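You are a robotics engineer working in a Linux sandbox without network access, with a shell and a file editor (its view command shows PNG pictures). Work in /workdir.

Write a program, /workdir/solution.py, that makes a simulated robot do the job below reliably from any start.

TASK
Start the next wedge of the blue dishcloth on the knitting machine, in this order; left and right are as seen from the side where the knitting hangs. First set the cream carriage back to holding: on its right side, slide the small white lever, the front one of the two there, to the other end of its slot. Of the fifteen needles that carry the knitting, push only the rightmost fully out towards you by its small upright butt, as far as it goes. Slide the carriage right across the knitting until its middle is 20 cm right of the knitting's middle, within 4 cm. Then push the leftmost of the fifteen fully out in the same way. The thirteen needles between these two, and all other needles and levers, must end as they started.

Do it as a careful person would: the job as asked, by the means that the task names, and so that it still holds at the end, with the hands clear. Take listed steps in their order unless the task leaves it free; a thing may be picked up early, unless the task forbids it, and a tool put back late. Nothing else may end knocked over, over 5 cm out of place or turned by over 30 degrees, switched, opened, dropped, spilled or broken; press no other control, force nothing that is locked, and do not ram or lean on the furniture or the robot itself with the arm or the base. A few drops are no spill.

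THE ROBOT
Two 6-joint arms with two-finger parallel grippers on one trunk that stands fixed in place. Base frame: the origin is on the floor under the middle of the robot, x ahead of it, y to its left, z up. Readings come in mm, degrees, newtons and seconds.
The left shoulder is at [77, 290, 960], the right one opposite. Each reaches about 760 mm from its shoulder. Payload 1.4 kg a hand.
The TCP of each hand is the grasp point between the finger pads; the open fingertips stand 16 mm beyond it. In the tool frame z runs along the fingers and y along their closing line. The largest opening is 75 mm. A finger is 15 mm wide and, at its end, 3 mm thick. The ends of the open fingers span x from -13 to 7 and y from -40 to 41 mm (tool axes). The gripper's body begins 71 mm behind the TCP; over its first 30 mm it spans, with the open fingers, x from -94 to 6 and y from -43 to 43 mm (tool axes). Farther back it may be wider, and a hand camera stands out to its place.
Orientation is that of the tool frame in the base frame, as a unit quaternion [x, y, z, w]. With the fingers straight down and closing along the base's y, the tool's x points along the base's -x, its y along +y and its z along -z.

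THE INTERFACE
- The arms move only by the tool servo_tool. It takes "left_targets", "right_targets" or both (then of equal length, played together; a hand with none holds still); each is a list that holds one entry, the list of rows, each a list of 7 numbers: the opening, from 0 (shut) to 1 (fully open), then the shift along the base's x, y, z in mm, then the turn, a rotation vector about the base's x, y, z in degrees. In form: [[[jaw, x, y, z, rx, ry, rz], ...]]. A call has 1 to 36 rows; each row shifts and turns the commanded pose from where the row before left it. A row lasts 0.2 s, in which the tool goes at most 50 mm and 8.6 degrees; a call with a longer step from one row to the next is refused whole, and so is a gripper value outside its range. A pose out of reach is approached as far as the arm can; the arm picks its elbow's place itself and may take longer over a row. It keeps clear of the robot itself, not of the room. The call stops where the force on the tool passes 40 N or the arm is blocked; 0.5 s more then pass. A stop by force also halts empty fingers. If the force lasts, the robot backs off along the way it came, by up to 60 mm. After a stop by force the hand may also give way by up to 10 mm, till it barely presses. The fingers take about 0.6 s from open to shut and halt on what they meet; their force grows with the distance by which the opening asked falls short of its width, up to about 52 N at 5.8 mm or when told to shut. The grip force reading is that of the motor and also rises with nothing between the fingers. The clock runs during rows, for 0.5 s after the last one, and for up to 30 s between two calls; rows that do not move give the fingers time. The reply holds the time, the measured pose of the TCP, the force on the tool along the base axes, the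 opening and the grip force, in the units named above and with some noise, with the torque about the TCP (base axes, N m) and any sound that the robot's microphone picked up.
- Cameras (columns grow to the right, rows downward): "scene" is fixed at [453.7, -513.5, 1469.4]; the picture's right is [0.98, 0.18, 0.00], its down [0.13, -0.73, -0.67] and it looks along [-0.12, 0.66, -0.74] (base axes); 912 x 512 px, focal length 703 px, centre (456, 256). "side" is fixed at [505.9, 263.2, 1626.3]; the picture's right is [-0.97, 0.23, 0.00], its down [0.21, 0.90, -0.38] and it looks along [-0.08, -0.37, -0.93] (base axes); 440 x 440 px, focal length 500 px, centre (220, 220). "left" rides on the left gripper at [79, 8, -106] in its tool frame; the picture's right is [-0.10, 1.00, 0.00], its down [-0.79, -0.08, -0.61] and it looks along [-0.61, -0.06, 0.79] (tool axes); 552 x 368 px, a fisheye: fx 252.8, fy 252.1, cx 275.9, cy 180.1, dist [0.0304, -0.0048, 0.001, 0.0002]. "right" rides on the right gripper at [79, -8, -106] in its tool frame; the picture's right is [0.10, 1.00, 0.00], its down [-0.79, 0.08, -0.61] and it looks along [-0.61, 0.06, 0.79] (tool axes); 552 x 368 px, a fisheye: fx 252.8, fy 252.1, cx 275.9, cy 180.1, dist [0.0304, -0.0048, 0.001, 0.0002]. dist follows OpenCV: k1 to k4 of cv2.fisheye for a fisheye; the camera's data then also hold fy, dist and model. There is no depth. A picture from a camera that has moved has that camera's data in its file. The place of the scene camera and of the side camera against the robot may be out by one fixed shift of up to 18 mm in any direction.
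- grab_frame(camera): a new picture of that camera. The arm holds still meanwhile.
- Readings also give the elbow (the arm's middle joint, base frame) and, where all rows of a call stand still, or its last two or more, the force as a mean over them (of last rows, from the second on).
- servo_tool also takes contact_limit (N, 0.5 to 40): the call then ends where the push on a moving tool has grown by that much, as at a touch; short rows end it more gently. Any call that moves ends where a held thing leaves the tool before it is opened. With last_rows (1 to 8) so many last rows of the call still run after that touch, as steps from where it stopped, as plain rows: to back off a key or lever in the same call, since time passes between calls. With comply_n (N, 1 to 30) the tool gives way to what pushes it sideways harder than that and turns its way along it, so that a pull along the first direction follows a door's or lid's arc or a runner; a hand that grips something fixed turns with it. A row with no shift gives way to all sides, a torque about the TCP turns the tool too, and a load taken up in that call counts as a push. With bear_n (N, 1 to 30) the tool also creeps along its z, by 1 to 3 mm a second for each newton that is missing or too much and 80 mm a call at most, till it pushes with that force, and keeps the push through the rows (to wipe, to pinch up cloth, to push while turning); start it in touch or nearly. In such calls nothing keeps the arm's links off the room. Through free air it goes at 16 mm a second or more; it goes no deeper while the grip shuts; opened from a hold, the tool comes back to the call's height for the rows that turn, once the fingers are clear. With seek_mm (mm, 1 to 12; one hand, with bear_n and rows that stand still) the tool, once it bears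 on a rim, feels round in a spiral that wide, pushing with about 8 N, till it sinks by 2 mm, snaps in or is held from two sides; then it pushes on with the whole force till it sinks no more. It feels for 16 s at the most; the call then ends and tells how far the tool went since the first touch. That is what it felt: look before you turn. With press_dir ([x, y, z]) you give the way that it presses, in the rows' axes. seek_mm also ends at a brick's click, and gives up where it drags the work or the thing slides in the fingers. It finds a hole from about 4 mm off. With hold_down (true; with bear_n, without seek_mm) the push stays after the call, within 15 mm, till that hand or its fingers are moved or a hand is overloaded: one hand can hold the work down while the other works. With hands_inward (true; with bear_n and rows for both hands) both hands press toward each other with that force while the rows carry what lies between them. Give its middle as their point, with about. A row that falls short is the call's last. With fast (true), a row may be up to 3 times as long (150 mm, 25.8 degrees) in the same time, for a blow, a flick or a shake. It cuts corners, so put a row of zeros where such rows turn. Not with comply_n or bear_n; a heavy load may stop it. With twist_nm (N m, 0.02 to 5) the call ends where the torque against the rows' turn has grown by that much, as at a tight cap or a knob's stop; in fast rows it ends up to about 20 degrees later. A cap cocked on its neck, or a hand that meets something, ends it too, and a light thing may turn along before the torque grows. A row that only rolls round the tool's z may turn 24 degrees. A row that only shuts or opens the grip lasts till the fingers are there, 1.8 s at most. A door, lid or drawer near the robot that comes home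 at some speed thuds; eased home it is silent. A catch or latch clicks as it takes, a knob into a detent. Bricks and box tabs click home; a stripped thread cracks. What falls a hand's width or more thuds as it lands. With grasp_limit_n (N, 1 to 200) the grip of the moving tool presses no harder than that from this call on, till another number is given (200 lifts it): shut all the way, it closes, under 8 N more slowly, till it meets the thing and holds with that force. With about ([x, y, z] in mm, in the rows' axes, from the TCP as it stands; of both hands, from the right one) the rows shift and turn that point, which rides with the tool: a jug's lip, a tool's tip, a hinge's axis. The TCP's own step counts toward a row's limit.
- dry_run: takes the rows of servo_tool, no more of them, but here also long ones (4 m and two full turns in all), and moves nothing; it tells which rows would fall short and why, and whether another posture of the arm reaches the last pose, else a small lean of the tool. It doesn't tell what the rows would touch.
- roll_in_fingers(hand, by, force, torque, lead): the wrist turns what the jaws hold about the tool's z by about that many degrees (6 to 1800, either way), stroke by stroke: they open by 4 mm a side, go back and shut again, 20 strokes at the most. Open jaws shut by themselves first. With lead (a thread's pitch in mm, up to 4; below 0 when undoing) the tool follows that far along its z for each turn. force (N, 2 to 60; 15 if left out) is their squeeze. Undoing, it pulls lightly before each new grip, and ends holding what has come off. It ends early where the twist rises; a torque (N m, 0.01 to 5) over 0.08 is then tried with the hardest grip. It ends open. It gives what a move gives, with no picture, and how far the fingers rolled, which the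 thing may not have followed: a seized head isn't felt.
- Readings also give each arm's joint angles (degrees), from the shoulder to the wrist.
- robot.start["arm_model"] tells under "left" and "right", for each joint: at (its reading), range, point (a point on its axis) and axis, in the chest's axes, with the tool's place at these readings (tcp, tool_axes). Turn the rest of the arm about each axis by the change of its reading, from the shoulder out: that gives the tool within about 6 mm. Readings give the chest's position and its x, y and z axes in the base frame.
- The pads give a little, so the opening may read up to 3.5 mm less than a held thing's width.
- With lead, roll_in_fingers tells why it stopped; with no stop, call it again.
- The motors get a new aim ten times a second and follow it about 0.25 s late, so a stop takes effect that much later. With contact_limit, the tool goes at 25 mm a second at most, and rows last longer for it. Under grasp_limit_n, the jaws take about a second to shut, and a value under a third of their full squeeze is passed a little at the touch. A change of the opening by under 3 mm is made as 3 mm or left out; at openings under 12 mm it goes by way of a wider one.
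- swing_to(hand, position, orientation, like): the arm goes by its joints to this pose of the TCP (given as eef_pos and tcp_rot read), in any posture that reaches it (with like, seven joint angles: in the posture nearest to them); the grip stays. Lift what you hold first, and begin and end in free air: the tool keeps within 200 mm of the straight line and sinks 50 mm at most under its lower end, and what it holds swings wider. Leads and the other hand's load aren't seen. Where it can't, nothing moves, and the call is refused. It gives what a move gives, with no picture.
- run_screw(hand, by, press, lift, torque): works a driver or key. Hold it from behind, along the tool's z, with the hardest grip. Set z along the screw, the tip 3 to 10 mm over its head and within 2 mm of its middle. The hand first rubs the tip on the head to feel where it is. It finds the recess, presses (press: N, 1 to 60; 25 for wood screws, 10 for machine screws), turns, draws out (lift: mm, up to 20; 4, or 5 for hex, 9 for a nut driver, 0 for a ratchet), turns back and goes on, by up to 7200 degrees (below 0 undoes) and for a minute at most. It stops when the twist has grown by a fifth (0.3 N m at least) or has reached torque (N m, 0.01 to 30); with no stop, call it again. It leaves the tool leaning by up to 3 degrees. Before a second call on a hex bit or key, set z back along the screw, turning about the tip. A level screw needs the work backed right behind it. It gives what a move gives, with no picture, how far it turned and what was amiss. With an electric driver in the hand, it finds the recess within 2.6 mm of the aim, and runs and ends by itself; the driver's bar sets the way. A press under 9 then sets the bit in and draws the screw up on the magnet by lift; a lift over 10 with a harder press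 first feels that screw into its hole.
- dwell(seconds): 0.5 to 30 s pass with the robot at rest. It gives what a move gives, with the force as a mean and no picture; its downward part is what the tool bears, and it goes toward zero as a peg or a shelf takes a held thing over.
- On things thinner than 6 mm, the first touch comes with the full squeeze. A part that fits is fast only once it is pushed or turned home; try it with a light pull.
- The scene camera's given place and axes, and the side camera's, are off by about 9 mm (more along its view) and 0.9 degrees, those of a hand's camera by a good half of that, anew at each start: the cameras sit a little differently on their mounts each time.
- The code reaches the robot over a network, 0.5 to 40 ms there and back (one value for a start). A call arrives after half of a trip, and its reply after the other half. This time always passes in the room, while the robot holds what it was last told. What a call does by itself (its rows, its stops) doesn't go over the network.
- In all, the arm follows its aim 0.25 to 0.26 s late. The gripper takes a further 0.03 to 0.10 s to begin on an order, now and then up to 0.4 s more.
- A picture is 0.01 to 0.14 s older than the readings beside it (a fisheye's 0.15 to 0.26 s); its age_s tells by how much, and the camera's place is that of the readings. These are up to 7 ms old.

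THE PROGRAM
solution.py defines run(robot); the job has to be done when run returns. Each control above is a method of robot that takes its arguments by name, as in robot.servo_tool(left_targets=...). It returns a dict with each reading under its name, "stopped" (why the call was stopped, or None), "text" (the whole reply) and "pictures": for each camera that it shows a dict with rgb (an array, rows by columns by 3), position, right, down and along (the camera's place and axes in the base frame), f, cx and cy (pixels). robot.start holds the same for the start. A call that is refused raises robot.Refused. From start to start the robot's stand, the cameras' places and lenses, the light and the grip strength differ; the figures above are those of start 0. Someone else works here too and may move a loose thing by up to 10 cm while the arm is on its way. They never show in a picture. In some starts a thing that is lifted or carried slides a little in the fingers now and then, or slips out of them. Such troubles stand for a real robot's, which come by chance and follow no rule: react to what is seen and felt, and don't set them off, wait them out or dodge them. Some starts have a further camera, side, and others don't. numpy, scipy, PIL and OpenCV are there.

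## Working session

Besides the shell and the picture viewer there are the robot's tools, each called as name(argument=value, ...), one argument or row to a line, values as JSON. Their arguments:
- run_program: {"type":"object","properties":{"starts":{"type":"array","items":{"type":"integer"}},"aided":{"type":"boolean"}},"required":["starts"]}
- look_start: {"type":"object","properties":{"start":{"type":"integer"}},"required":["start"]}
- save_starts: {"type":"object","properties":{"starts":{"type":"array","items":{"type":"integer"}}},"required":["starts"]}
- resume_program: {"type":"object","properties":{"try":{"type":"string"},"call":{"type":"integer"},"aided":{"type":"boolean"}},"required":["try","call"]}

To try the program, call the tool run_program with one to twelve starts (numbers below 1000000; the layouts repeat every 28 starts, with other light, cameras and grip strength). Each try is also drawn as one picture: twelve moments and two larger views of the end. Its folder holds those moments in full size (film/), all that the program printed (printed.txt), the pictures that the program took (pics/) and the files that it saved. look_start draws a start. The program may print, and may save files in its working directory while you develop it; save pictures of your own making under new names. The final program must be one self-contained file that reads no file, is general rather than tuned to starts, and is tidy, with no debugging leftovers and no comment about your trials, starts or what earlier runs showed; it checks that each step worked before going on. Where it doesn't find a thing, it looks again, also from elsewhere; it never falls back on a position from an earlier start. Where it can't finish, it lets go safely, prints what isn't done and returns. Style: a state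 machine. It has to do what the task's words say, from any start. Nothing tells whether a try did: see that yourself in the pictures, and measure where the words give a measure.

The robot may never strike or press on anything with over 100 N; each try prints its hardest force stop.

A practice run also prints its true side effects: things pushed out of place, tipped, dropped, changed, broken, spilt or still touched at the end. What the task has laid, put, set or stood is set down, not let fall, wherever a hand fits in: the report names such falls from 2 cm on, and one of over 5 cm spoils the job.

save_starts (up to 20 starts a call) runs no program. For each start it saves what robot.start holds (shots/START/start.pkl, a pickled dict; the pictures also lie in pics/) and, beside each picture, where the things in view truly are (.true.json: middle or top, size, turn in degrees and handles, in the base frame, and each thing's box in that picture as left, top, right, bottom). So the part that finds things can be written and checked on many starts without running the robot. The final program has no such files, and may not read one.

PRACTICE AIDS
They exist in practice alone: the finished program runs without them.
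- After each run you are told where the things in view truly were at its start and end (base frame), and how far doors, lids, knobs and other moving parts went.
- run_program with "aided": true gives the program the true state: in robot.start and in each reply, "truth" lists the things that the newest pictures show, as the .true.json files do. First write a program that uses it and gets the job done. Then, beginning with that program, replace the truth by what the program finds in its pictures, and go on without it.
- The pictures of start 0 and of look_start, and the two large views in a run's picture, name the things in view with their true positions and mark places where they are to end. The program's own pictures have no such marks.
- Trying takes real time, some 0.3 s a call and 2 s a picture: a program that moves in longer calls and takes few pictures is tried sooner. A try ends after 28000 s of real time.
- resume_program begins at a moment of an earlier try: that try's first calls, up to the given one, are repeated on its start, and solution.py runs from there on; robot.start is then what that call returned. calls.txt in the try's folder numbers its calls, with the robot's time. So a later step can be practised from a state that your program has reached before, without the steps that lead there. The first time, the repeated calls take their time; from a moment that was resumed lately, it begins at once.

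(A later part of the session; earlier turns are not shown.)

View /workdir/view/scenes0.png

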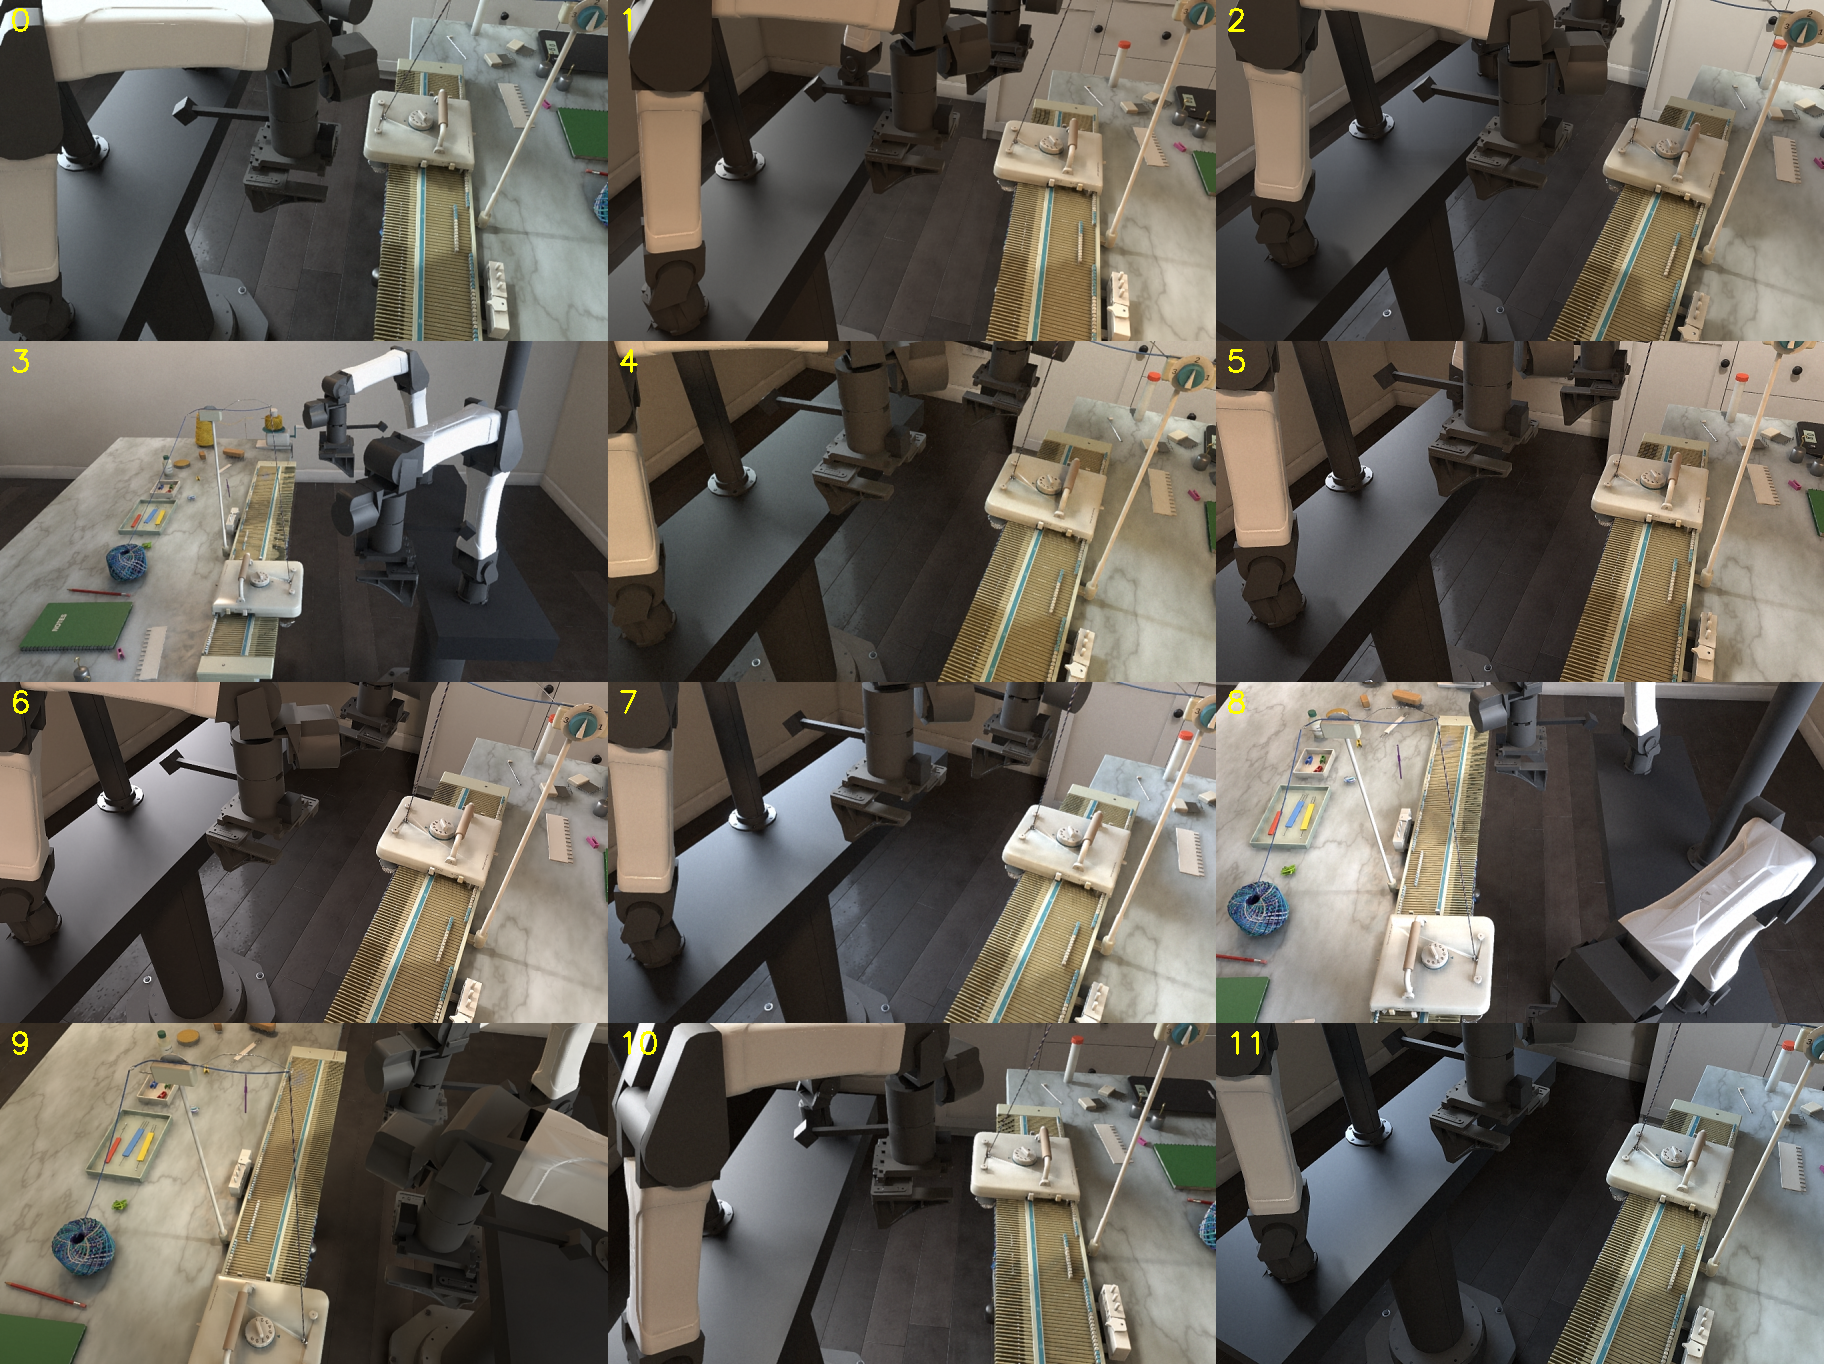

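View /workdir/view/scenes1.png

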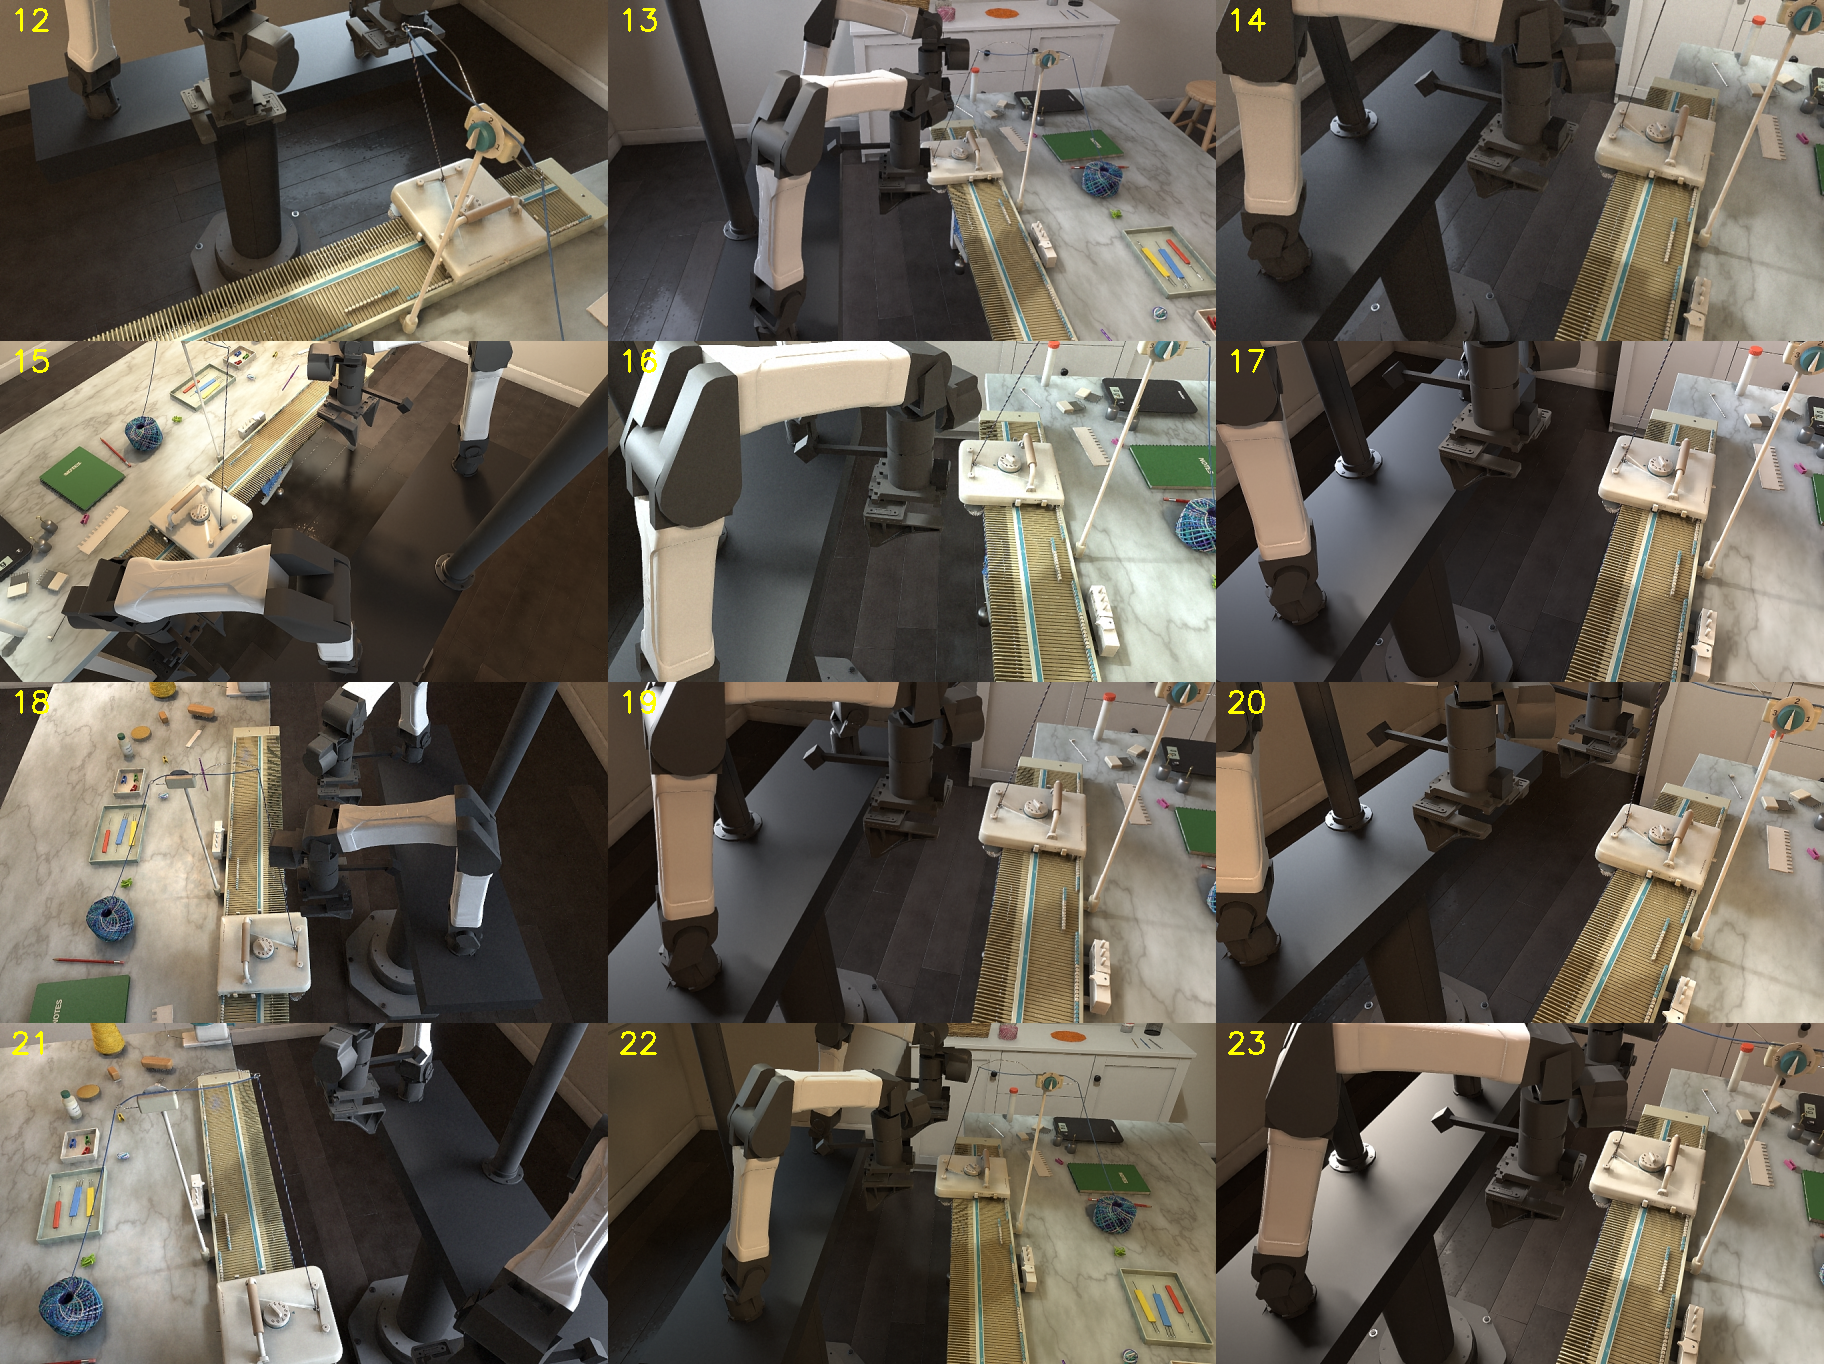

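```bash
cd /workdir; cat > dev/table.py <<'E'
import pickle, json, numpy as np, glob
for s in range(28):
    d=pickle.load(open(f'shots/{s}/start.pkl','rb'))
    T={}
    for f in glob.glob(f'shots/{s}/pics/*.true.json'):
        for x in json.load(open(f))['things']: T[x['name']]=x
    c=T['carriage']
    print(s, len(d['pictures']), 'car',c['centre'],c['now'],c['axis'],'lev',T.get('right hold lever',{}).get('now'),'n1',T.get('first left needle',{}).get('handles'),'L',d['left_eef_pos'],'R',d['right_eef_pos'], 'scene', d['pictures']['scene']['position'])
d=pickle.load(open(f'shots/2/start.pkl','rb'))
import cv2
im=d['pictures']['scene']['rgb']
cv2.imwrite('view/a.png',cv2.resize(im[130:500,540:912,::-1],None,fx=3.5,fy=3.5,interpolation=cv2.INTER_CUBIC))
for n in ['yarn over the mast','counter trip lever','yarn tension dial','units knob',"comb's hanging weight"]:
    for s in range(28):
        T={}
        for f in glob.glob(f'shots/{s}/pics/*.true.json'):
            for x in json.load(open(f))['things']: T[x['name']]=x
        if n in T:
            print(s,T[n]);break
E
python3 dev/table.py
```

```text
0 4 car [544.0, 226.0, 813.0] -276.0 [0.0, -1.0, 0.0] lev 13.0 n1 [[620.0, -47.0, 800.0]] L [304.9, 136.1, 972.7] R [319.4, -100.6, 972.8] scene [ 453.7 -513.5 1469.4]
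1 4 car [494.0, 276.0, 813.0] -276.0 [0.0, -1.0, 0.0] lev 13.0 n1 [[570.0, 3.0, 800.0]] L [336.2, 252.2, 972.7] R [265.8, -66.0, 972.5] scene [ 473.1 -562.1 1370.5]
2 4 car [494.0, 226.0, 813.0] -276.0 [0.0, -1.0, 0.0] lev 13.0 n1 [[570.0, -47.0, 800.0]] L [294.1, 156.4, 1016.2] R [310.6, -121.6, 972.8] scene [ 566.1 -541.5 1400. ]
3 4 car [544.0, 226.0, 813.0] -276.0 [0.0, -1.0, 0.0] lev None n1 None L [253.9, 475.8, 1019.5] R [312.5, -129.1, 976.4] scene [ 422.  1143.8 1547.4]
4 4 car [494.0, 276.0, 813.0] -276.0 [0.0, -1.0, 0.0] lev 13.0 n1 [[570.0, 3.0, 800.0]] L [339.0, 250.5, 972.8] R [262.3, -77.8, 1008.1] scene [ 537.1 -497.2 1431.2]
5 4 car [494.0, 226.0, 813.0] -276.0 [0.0, -1.0, 0.0] lev 13.0 n1 [[570.0, -47.0, 800.0]] L [333.9, 209.2, 972.5] R [253.7, -102.4, 1014.2] scene [ 523.6 -582.7 1365. ]
6 4 car [544.0, 226.0, 813.0] -276.0 [0.0, -1.0, 0.0] lev 13.0 n1 [[620.0, -47.0, 800.0]] L [337.0, 211.4, 972.4] R [314.2, -110.1, 973.0] scene [ 612.1 -519.6 1424.1]
7 4 car [494.0, 276.0, 813.0] -276.0 [0.0, -1.0, 0.0] lev 13.0 n1 [[570.0, 3.0, 800.0]] L [326.8, 224.8, 973.0] R [265.1, -67.1, 1017.3] scene [ 591.  -508.3 1395. ]
8 4 car [494.0, 226.0, 813.0] -276.0 [0.0, -1.0, 0.0] lev 13.0 n1 [[570.0, -47.0, 800.0]] L [252.4, 477.1, 1025.1] R [308.4, -125.8, 973.1] scene [ 360.9  628.5 1619.5]
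9 4 car [544.0, 226.0, 813.0] -276.0 [0.0, -1.0, 0.0] lev 13.0 n1 [[620.0, -47.0, 800.0]] L [288.9, 167.7, 1027.4] R [312.0, -114.1, 972.7] scene [ 446.9  440.9 1534.5]
10 4 car [494.0, 276.0, 813.0] -276.0 [0.0, -1.0, 0.0] lev 13.0 n1 [[570.0, 3.0, 800.0]] L [232.6, 493.3, 971.2] R [271.3, -40.0, 972.9] scene [ 386.3 -526.5 1430.8]
11 4 car [494.0, 226.0, 813.0] -276.0 [0.0, -1.0, 0.0] lev 13.0 n1 [[570.0, -47.0, 800.0]] L [252.6, 476.2, 1008.9] R [252.5, -101.2, 1027.5] scene [ 557.  -524.1 1432.9]
12 4 car [544.0, 226.0, 813.0] -276.0 [0.0, -1.0, 0.0] lev 13.0 n1 [[620.0, -47.0, 800.0]] L [286.4, 171.0, 1013.4] R [315.2, -109.2, 973.2] scene [ 871.9 -243.4 1463.1]
13 4 car [494.0, 276.0, 813.0] -276.0 [0.0, -1.0, 0.0] lev 13.0 n1 None L [361.4, 236.0, 972.3] R [264.0, -69.4, 973.0] scene [ 239.7 -846.8 1576.4]
14 4 car [494.0, 226.0, 813.0] -276.0 [0.0, -1.0, 0.0] lev 13.0 n1 [[570.0, -47.0, 800.0]] L [289.9, 165.6, 1013.2] R [311.8, -116.5, 972.8] scene [ 522.6 -535.8 1423.9]
15 4 car [544.0, 226.0, 813.0] -276.0 [0.0, -1.0, 0.0] lev 13.0 n1 [[620.0, -47.0, 800.0]] L [251.3, 473.2, 970.6] R [304.2, -136.8, 972.9] scene [  36.8  442.7 1608.2]
16 4 car [494.0, 276.0, 813.0] -276.0 [0.0, -1.0, 0.0] lev 13.0 n1 [[570.0, 3.0, 800.0]] L [233.2, 491.6, 973.8] R [270.2, -39.4, 973.1] scene [ 360.1 -508.1 1456.7]
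17 4 car [494.0, 226.0, 813.0] -276.0 [0.0, -1.0, 0.0] lev 13.0 n1 [[570.0, -47.0, 800.0]] L [252.5, 476.5, 995.1] R [253.4, -99.6, 1026.4] scene [ 497.7 -531.4 1443. ]
18 4 car [494.0, 276.0, 813.0] -276.0 [0.0, -1.0, 0.0] lev 13.0 n1 [[570.0, 3.0, 800.0]] L [317.9, 236.0, 972.6] R [267.1, -59.6, 972.9] scene [ 404.   708.9 1808.5]
19 4 car [494.0, 226.0, 813.0] -276.0 [0.0, -1.0, 0.0] lev 13.0 n1 [[570.0, -47.0, 800.0]] L [251.8, 476.7, 970.8] R [265.6, -67.6, 972.4] scene [ 448.4 -558.8 1417. ]
20 4 car [494.0, 276.0, 813.0] -276.0 [0.0, -1.0, 0.0] lev 13.0 n1 [[570.0, 3.0, 800.0]] L [323.5, 227.5, 972.6] R [261.3, -81.2, 1011.0] scene [ 589.  -494.9 1411.9]
21 4 car [494.0, 226.0, 813.0] -276.0 [0.0, -1.0, 0.0] lev 13.0 n1 None L [250.9, 475.6, 971.3] R [262.0, -74.6, 1011.6] scene [ 520.7  605.3 1602.5]
22 4 car [494.0, 276.0, 813.0] -276.0 [0.0, -1.0, 0.0] lev 13.0 n1 None L [328.2, 221.4, 994.4] R [266.8, -59.3, 973.0] scene [ 410.4 -861.6 1565.4]
23 4 car [494.0, 226.0, 813.0] -276.0 [0.0, -1.0, 0.0] lev 13.0 n1 [[570.0, -47.0, 800.0]] L [339.2, 200.6, 972.7] R [319.6, -95.2, 973.4] scene [ 511.  -523.7 1440.6]
24 4 car [494.0, 276.0, 813.0] -276.0 [0.0, -1.0, 0.0] lev 13.0 n1 [[570.0, 3.0, 800.0]] L [328.4, 218.5, 972.7] R [317.3, -105.8, 973.3] scene [ 535.7 -459.3 1470.6]
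25 4 car [494.0, 226.0, 813.0] -276.0 [0.0, -1.0, 0.0] lev 13.0 n1 [[570.0, -47.0, 800.0]] L [285.0, 175.6, 1016.5] R [261.0, -80.4, 1000.5] scene [ 578.  -396.8 1526.4]
26 4 car [494.0, 276.0, 813.0] -276.0 [0.0, -1.0, 0.0] lev 13.0 n1 None L [332.4, 211.8, 973.0] R [261.9, -78.0, 1022.6] scene [ 428.3 -608.7 1825. ]
27 4 car [494.0, 226.0, 813.0] -276.0 [0.0, -1.0, 0.0] lev 13.0 n1 [[570.0, -47.0, 800.0]] L [251.9, 475.8, 996.2] R [311.2, -118.7, 993.8] scene [ 461.  -519.5 1467.4]
3 {'name': 'yarn over the mast', 'centre': [631.0, 35.0, 1200.0], 'corners': [[729.0, 37.0, 1189.0], [729.0, 37.0, 1189.0], [531.0, 37.0, 1209.0], [531.0, 37.0, 1209.0]], 'top_z': 1209.0, 'box': [23, 374, 126, 447]}
3 {'name': 'counter trip lever', 'centre': [676.0, -141.0, 813.0], 'moves': 'turns', 'axis': [0.0, 0.0, 1.0], 'pivot': [680.0, -140.0, 813.0], 'now': 0.0, 'shut_open': [0.0, 62.0], 'box': [85, 267, 93, 274]}
21 {'name': 'yarn tension dial', 'centre': [628.0, 22.0, 1187.0], 'handles': [[628.0, 20.0, 1187.0]], 'moves': 'turns', 'axis': [0.0, -1.0, 0.0], 'pivot': [628.0, 27.0, 1187.0], 'now': 90.0, 'shut_open': [0.0, 180.0]}
22 {'name': 'units knob', 'centre': [626.0, -63.0, 820.0], 'handles': [[626.0, -63.0, 823.0]], 'moves': 'turns', 'axis': [0.0, 0.0, -1.0], 'pivot': [626.0, -63.0, 807.0], 'now': 324.0, 'shut_open': [0.0, 360.0]}
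3 {'name': "comb's hanging weight", 'centre': [508.0, -35.0, 668.0], 'size': [29.0, 29.0, 70.0], 'yaw': -99.0, 'tilt': 0, 'foot_top_z': [633.0, 703.0], 'box': [98, 183, 114, 203]}
```

View /workdir/view/a.png

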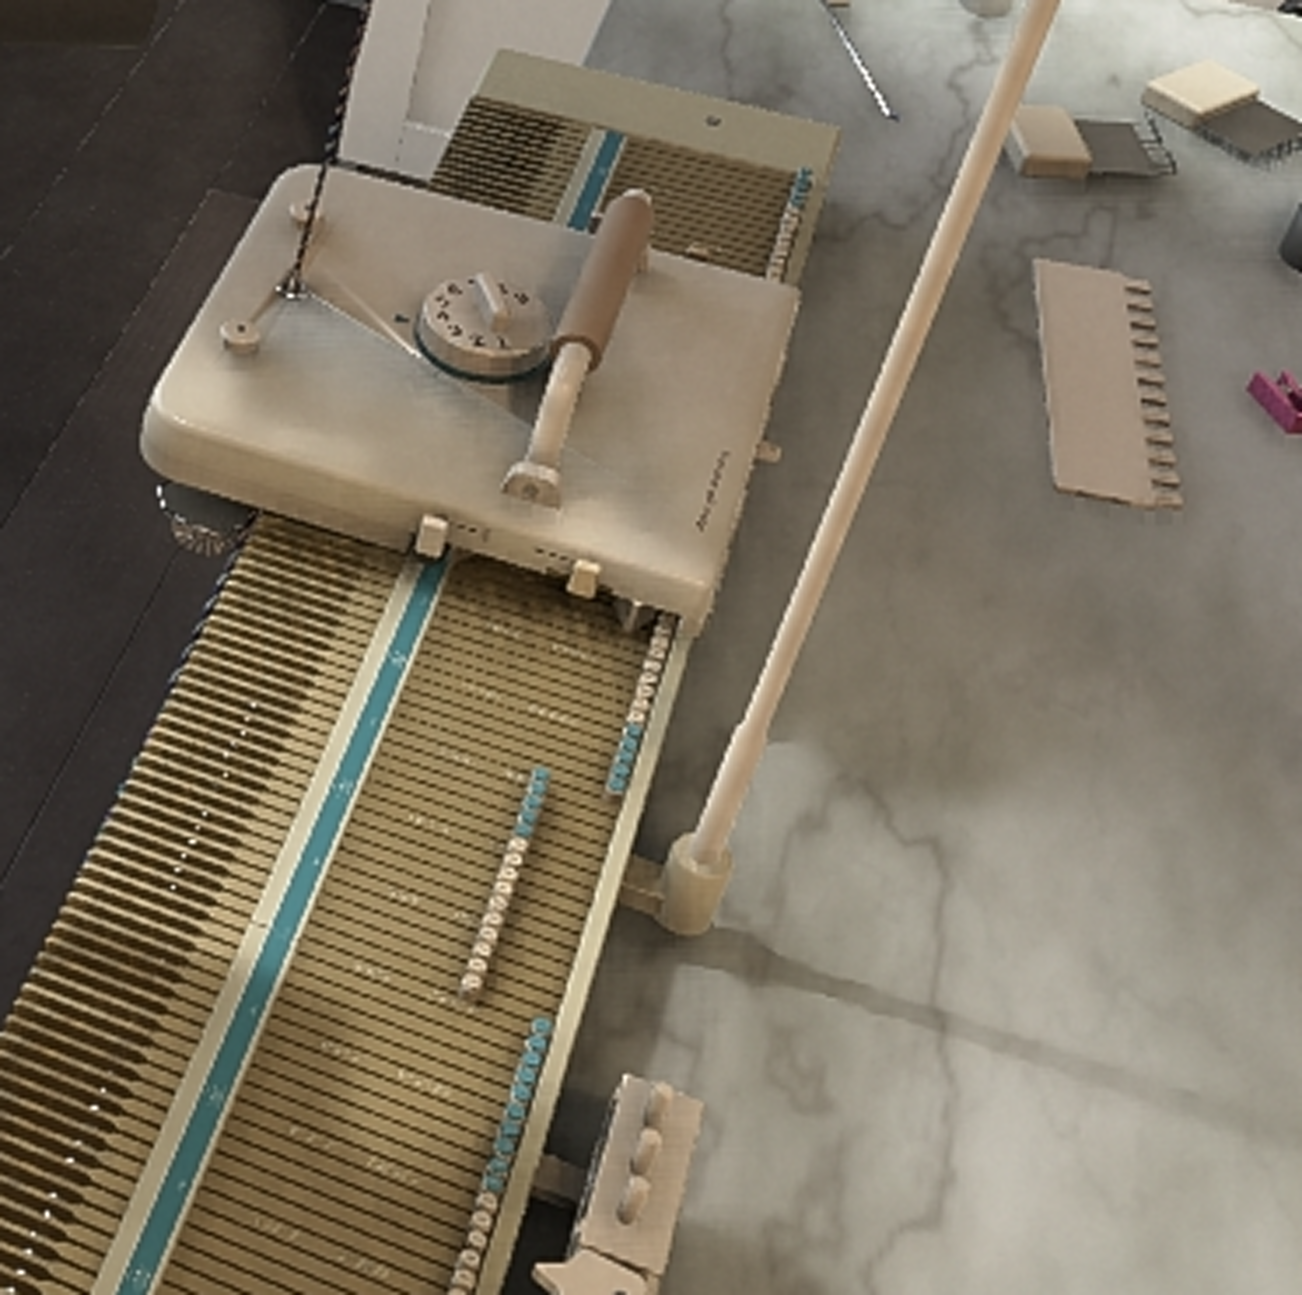

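```bash
cd /workdir; cat > dev/base.py <<'E'
import numpy as np, cv2, pickle, json, time
from scipy.spatial.transform import Rotation as Rot
np.set_printoptions(precision=1, suppress=True, linewidth=200)
DOWN=np.array([[-1.,0,0],[0,1,0],[0,0,-1]])
def rv(x,y,z): return Rot.from_rotvec([x,y,z],degrees=True).as_matrix()
class X:
    def __init__(s,robot):
        s.r=robot; s.last=robot.start; s.jaw={h:robot.start[h+'_width']/75 for h in('left','right')}; s.log=[]
        s.jaw={h:(1.0 if v>.9 else 0.0 if v<.05 else v) for h,v in s.jaw.items()}
    def pose(s,h): return np.array(s.last[h+'_eef_pos']),Rot.from_quat(s.last[h+'_tcp_rot']).as_matrix()
    def rows(s,h,rows,**kw):
        s.last=s.r.servo_tool(**{h+'_targets':[[list(map(float,r)) for r in rows]]},**kw)
        s.log.append(('rows',h,rows,kw,{k:v for k,v in s.last.items() if k!='pictures'}))
        return s.last
    def rel(s,h,d,w=(0,0,0),step=25,rest=1,jaw=None,**kw):
        if jaw is not None: s.jaw[h]=jaw
        d=np.array(d,float);w=np.array(w,float)
        n=int(max(1,np.ceil(np.linalg.norm(d)/step),np.ceil(np.linalg.norm(w)/7)))
        return s.rows(h,[[s.jaw[h],*(d/n),*(w/n)]]*n+[[s.jaw[h],0,0,0,0,0,0]]*rest,**kw)
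    def go(s,h,p,R=None,**kw):
        p0,R0=s.pose(h)
        w=np.zeros(3) if R is None else Rot.from_matrix(R@R0.T).as_rotvec(degrees=True)
        o=s.rel(h,np.array(p)-p0,w,**kw)
        print('go',h,np.array(p),'->',s.pose(h)[0],'rot err',Rot.from_matrix(s.pose(h)[1]@(R if R is not None else R0).T).as_rotvec(degrees=True),'F',o[h+'_wrist_force'],'q',o[h+'_joint angles'],o['stopped'])
        return o
    def pic(s,c,tag=''):
        o=s.r.grab_frame(camera=c)
        s.log.append(('pic',c,tag,o))
        return o['pictures'][c]
    def save(s): pickle.dump(s.log,open('log.pkl','wb'))
E
cat > dev/e1.py <<'E'
def run(robot):
    x=X(robot)
    print(robot.start.keys())
    o=x.rel('right',[0,0,0]); print(o['text']); print(o.keys(), list(o.get('pictures',{})))
    for i in range(2):
        o=x.rel('right',[0,0,0]); print(x.pose('right')[0])
    x.go('right',[450,-100,930],DOWN)
    o=robot.grab_frame(camera='right'); print(o['text'],o.keys())
    x.go('right',[560,-70,900],DOWN)
    x.pic('right');x.pic('scene')
    x.go('right',[600,-70,870],DOWN)
    x.pic('right')
    x.rel('right',[0,0,0],jaw=0,rest=4)
    x.pic('right');x.pic('scene');x.pic('side')
    for d in ([0,1,0],)*6+([0,-1,0],)*8+([1,0,0],)*5+([-1,0,0],)*8+([0,0,1],)*8+([0,0,-1],)*8:
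        o=x.rel('right',d,rest=0); print(d,x.pose('right')[0],o['right_wrist_force'],o['right_joint angles'],o['time_s'])
    x.go('right',[560,-100,880],DOWN)
    x.go('right',[560,-100,880],rv(0,0,90)@DOWN)
    x.pic('right');x.pic('scene');x.pic('side')
    x.go('right',[600,-50,850],rv(0,-20,0)@rv(0,0,90)@DOWN)
    x.pic('right');x.pic('scene');x.pic('side');x.pic('left')
    x.go('right',[400,-150,950],DOWN)
    x.save()
E
cat dev/base.py dev/e1.py > solution.py
```

```text
(no output)
```

run_program(
  starts=[0],
  aided=true,
)

```text
start 0: the program ran to its end; ended at 44 s after 68 calls; force stops 0; side effects: none; picture: runs/003_start0/film.png
truly, at the start (base frame, mm): right hold lever middle [574.0, 147.0, 805.0], slid to 13.0 (shut 0.0, open 13.0); first left needle middle [583.0, -47.0, 795.0], slid to 22.2 (shut 0.0, open 70.0); carriage middle [544.0, 226.0, 813.0], slid to -276.0 (shut -440.0, open 440.0); stitch dial middle [551.0, 226.0, 834.0], turned to 120.0 degrees (shut 0.0, open 240.0); knitting middle [507.0, -2.0, 756.0], its own corners [[499.0, 25.0, 718.0], [508.0, -53.0, 745.0], [508.0, -50.0, 781.0], [508.0, 46.0, 781.0]], 20% lying open; carriage handle middle [587.0, 226.0, 861.0], turned to 0.0 degrees (shut 0.0, open 80.0); cast-on comb middle [506.0, -30.0, 720.0], turned -90.0 degrees; fourth left needle middle [583.0, -27.0, 795.0], slid to 22.2 (shut 0.0, open 70.0); seventh left needle middle [583.0, -8.0, 795.0], slid to 22.2 (shut 0.0, open 70.0); ninth right needle middle [606.0, -105.0, 795.0], slid to 0.0 (shut 0.0, open 70.0); eighth right needle middle [606.0, -99.0, 795.0], slid to 0.0 (shut 0.0, open 70.0); tenth right needle middle [606.0, -112.0, 795.0], slid to 0.0 (shut 0.0, open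 70.0); seventh right needle middle [606.0, -92.0, 795.0], slid to 0.0 (shut 0.0, open 70.0); eleventh right needle middle [606.0, -118.0, 795.0], slid to 0.0 (shut 0.0, open 70.0); sixth right needle middle [606.0, -86.0, 795.0], slid to 0.0 (shut 0.0, open 70.0); twelfth right needle middle [606.0, -125.0, 795.0], slid to 0.0 (shut 0.0, open 70.0)
truly, at the end (base frame, mm): right hold lever middle [574.0, 147.0, 805.0], slid to 13.0 (shut 0.0, open 13.0); first left needle middle [583.0, -47.0, 795.0], slid to 22.2 (shut 0.0, open 70.0); carriage middle [544.0, 226.0, 813.0], slid to -276.0 (shut -440.0, open 440.0); sixteenth right needle middle [606.0, -151.0, 795.0], slid to 0.0 (shut 0.0, open 70.0); fifteenth right needle middle [606.0, -144.0, 795.0], slid to 0.0 (shut 0.0, open 70.0); seventeenth right needle middle [606.0, -157.0, 795.0], slid to 0.0 (shut 0.0, open 70.0); fourteenth right needle middle [606.0, -138.0, 795.0], slid to 0.0 (shut 0.0, open 70.0); eighteenth right needle middle [606.0, -164.0, 795.0], slid to 0.0 (shut 0.0, open 70.0); thirteenth right needle middle [606.0, -131.0, 795.0], slid to 0.0 (shut 0.0, open 70.0); nineteenth right needle middle [606.0, -170.0, 795.0], slid to 0.0 (shut 0.0, open 70.0); twelfth right needle middle [606.0, -125.0, 795.0], slid to 0.0 (shut 0.0, open 70.0); twentieth right needle middle [606.0, -177.0, 795.0], slid to 0.0 (shut 0.0, open 70.0); eleventh right needle middle [606.0, -118.0, 795.0], slid to 0.0 (shut 0.0, open 70.0); twenty-first right needle middle [606.0, -183.0, 795.0], slid to 0.0 (shut 0.0, open 70.0); tenth right needle middle [606.0, -112.0, 795.0], slid to 0.0 (shut 0.0, open 70.0); twenty-second right needle middle [606.0, -190.0, 795.0], slid to 0.0 (shut 0.0, open 70.0)
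truly, parts that move: right hold lever slides from 0 (shut) to 13 (open) mm: 13 at the start, 13 to 13 on the way, 13 at the end; first left needle slides from 0 (shut) to 70 (open) mm: 22.2 at the start, 22.2 to 22.2 on the way, 22.2 at the end; carriage slides from -440 (shut) to 440 (open) mm: -276 at the start, -276 to -276 on the way, -276 at the end; stitch dial turns from 0 (shut) to 240 (open) degrees: 120 at the start, 120 to 120 on the way, 120 at the end; carriage handle turns from 0 (shut) to 80 (open) degrees: 0 at the start, 0 to 0 on the way, 0 at the end; fourth left needle slides from 0 (shut) to 70 (open) mm: 22.2 at the start, 22.2 to 22.2 on the way, 22.2 at the end; seventh left needle slides from 0 (shut) to 70 (open) mm: 22.2 at the start, 22.2 to 22.2 on the way, 22.2 at the end; ninth right needle slides from 0 (shut) to 70 (open) mm: 0 at the start, 0 to 0 on the way, 0 at the end
] [6.1, 2.2, 1.5] [24.4, 54.3, 0.0, 38.9, 87.1, 90.0, 24.4] 25.9
[-1, 0, 0] [ 454.1 -101.3  919.4] [6.4, 3.3, 1.8] [24.4, 54.2, 0.0, 39.3, 86.9, 90.0, 24.4] 26.6
[-1, 0, 0] [ 453.1 -100.9  918.8] [7.8, 3.1, 1.1] [24.5, 53.9, 0.0, 40.0, 86.5, 90.0, 24.4] 27.3
[-1, 0, 0] [ 452.  -101.6  919.5] [3.0, 1.9, 0.1] [24.4, 53.4, 0.0, 40.7, 86.3, 90.0, 24.4] 28.1
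[0, 0, 1] [ 451.5 -101.8  921. ] [6.9, 2.7, 1.6] [24.5, 53.2, 0.0, 40.8, 86.3, 90.0, 24.4] 28.8
[0, 0, 1] [ 451.7 -101.7  922. ] [6.1, 3.4, 0.1] [24.5, 53.0, 0.0, 40.8, 86.3, 90.0, 24.4] 29.5
[0, 0, 1] [ 451.  -101.8  922.2] [1.1, 0.5, -1.8] [24.5, 53.0, 0.0, 40.9, 86.5, 90.0, 24.4] 30.2
[0, 0, 1] [ 451.1 -102.3  923.4] [-2.0, -1.0, -1.7] [24.4, 53.0, 0.0, 40.6, 86.8, 90.0, 24.4] 31.0
[0, 0, 1] [ 451.9 -101.9  926.1] [-7.8, -3.2, -3.0] [24.4, 53.0, 0.0, 39.8, 87.1, 90.0, 24.4] 31.7
[0, 0, 1] [ 451.2 -101.9  927.2] [-4.0, -2.2, -2.1] [24.4, 53.0, 0.0, 39.6, 87.4, 90.0, 24.4] 32.4
[0, 0, 1] [ 450.7 -101.8  927.4] [-6.0, -2.4, -3.0] [24.5, 53.0, 0.0, 39.6, 87.5, 90.0, 24.4] 33.2
[0, 0, 1] [ 451.3 -102.   929.3] [-2.1, 0.1, -1.2] [24.4, 53.0, 0.0, 39.1, 87.8, 90.0, 24.4] 33.9
[0, 0, -1] [ 451.5 -101.6  929.6] [-4.7, -2.3, -2.9] [24.5, 53.0, 0.0, 39.1, 87.8, 90.0, 24.4] 34.6
[0, 0, -1] [ 451.5 -101.6  929.6] [-4.2, -1.2, -1.1] [24.5, 53.0, 0.0, 39.0, 87.8, 90.0, 24.4] 35.3
[0, 0, -1] [ 451.8 -101.7  929. ] [4.4, 2.6, 2.1] [24.4, 53.0, 0.0, 39.2, 87.6, 90.0, 24.4] 36.1
[0, 0, -1] [ 452.  -101.6  929.1] [9.6, 4.6, 3.2] [24.4, 53.0, 0.0, 39.2, 87.5, 90.0, 24.4] 36.8
[0, 0, -1] [ 451.9 -102.   928.5] [2.3, 0.1, 1.0] [24.4, 53.0, 0.0, 39.3, 87.5, 90.0, 24.4] 37.5
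[0, 0, -1] [ 451.1 -101.6  924.8] [5.3, 3.1, 1.0] [24.5, 53.0, 0.0, 40.3, 86.9, 90.0, 24.4] 38.3
[0, 0, -1] [ 451.2 -101.5  924.7] [4.1, 2.4, 1.3] [24.5, 53.0, 0.0, 40.3, 86.8, 90.0, 24.4] 39.0
[0, 0, -1] [ 451.8 -101.9  923.1] [5.9, 2.6, 1.0] [24.4, 53.0, 0.0, 40.7, 86.5, 90.0, 24.4] 39.7
go right [ 560 -100  880] -> [462.9 -99.  926.9] rot err [ 0.7 -1.5  0.1] F [4.7, 2.2, 1.9] q [24.2, 55.6, 0.0, 34.6, 88.2, 89.9, 24.1] None
go right [ 560 -100  880] -> [ 463.9 -100.8  922.8] rot err [  1.6  -0.7 -86.8] F [7.5, 3.6, 2.8] q [24.2, 55.8, 0.0, 35.1, 87.4, 90.0, 21.0] None
go right [600 -50 850] -> [ 468.2 -100.   918.4] rot err [ 16.3  15.2 -82.4] F [-7.3, -3.1, -2.0] q [24.5, 57.8, 0.0, 32.3, 88.0, 90.3, 18.1] None
go right [ 400 -150  950] -> [ 402.1 -148.2  942.6] rot err [-0.7  0.9  1. ] F [4.7, 2.1, 1.6] q [21.7, 34.0, 0.0, 69.0, 78.1, 90.3, 20.7] None
```

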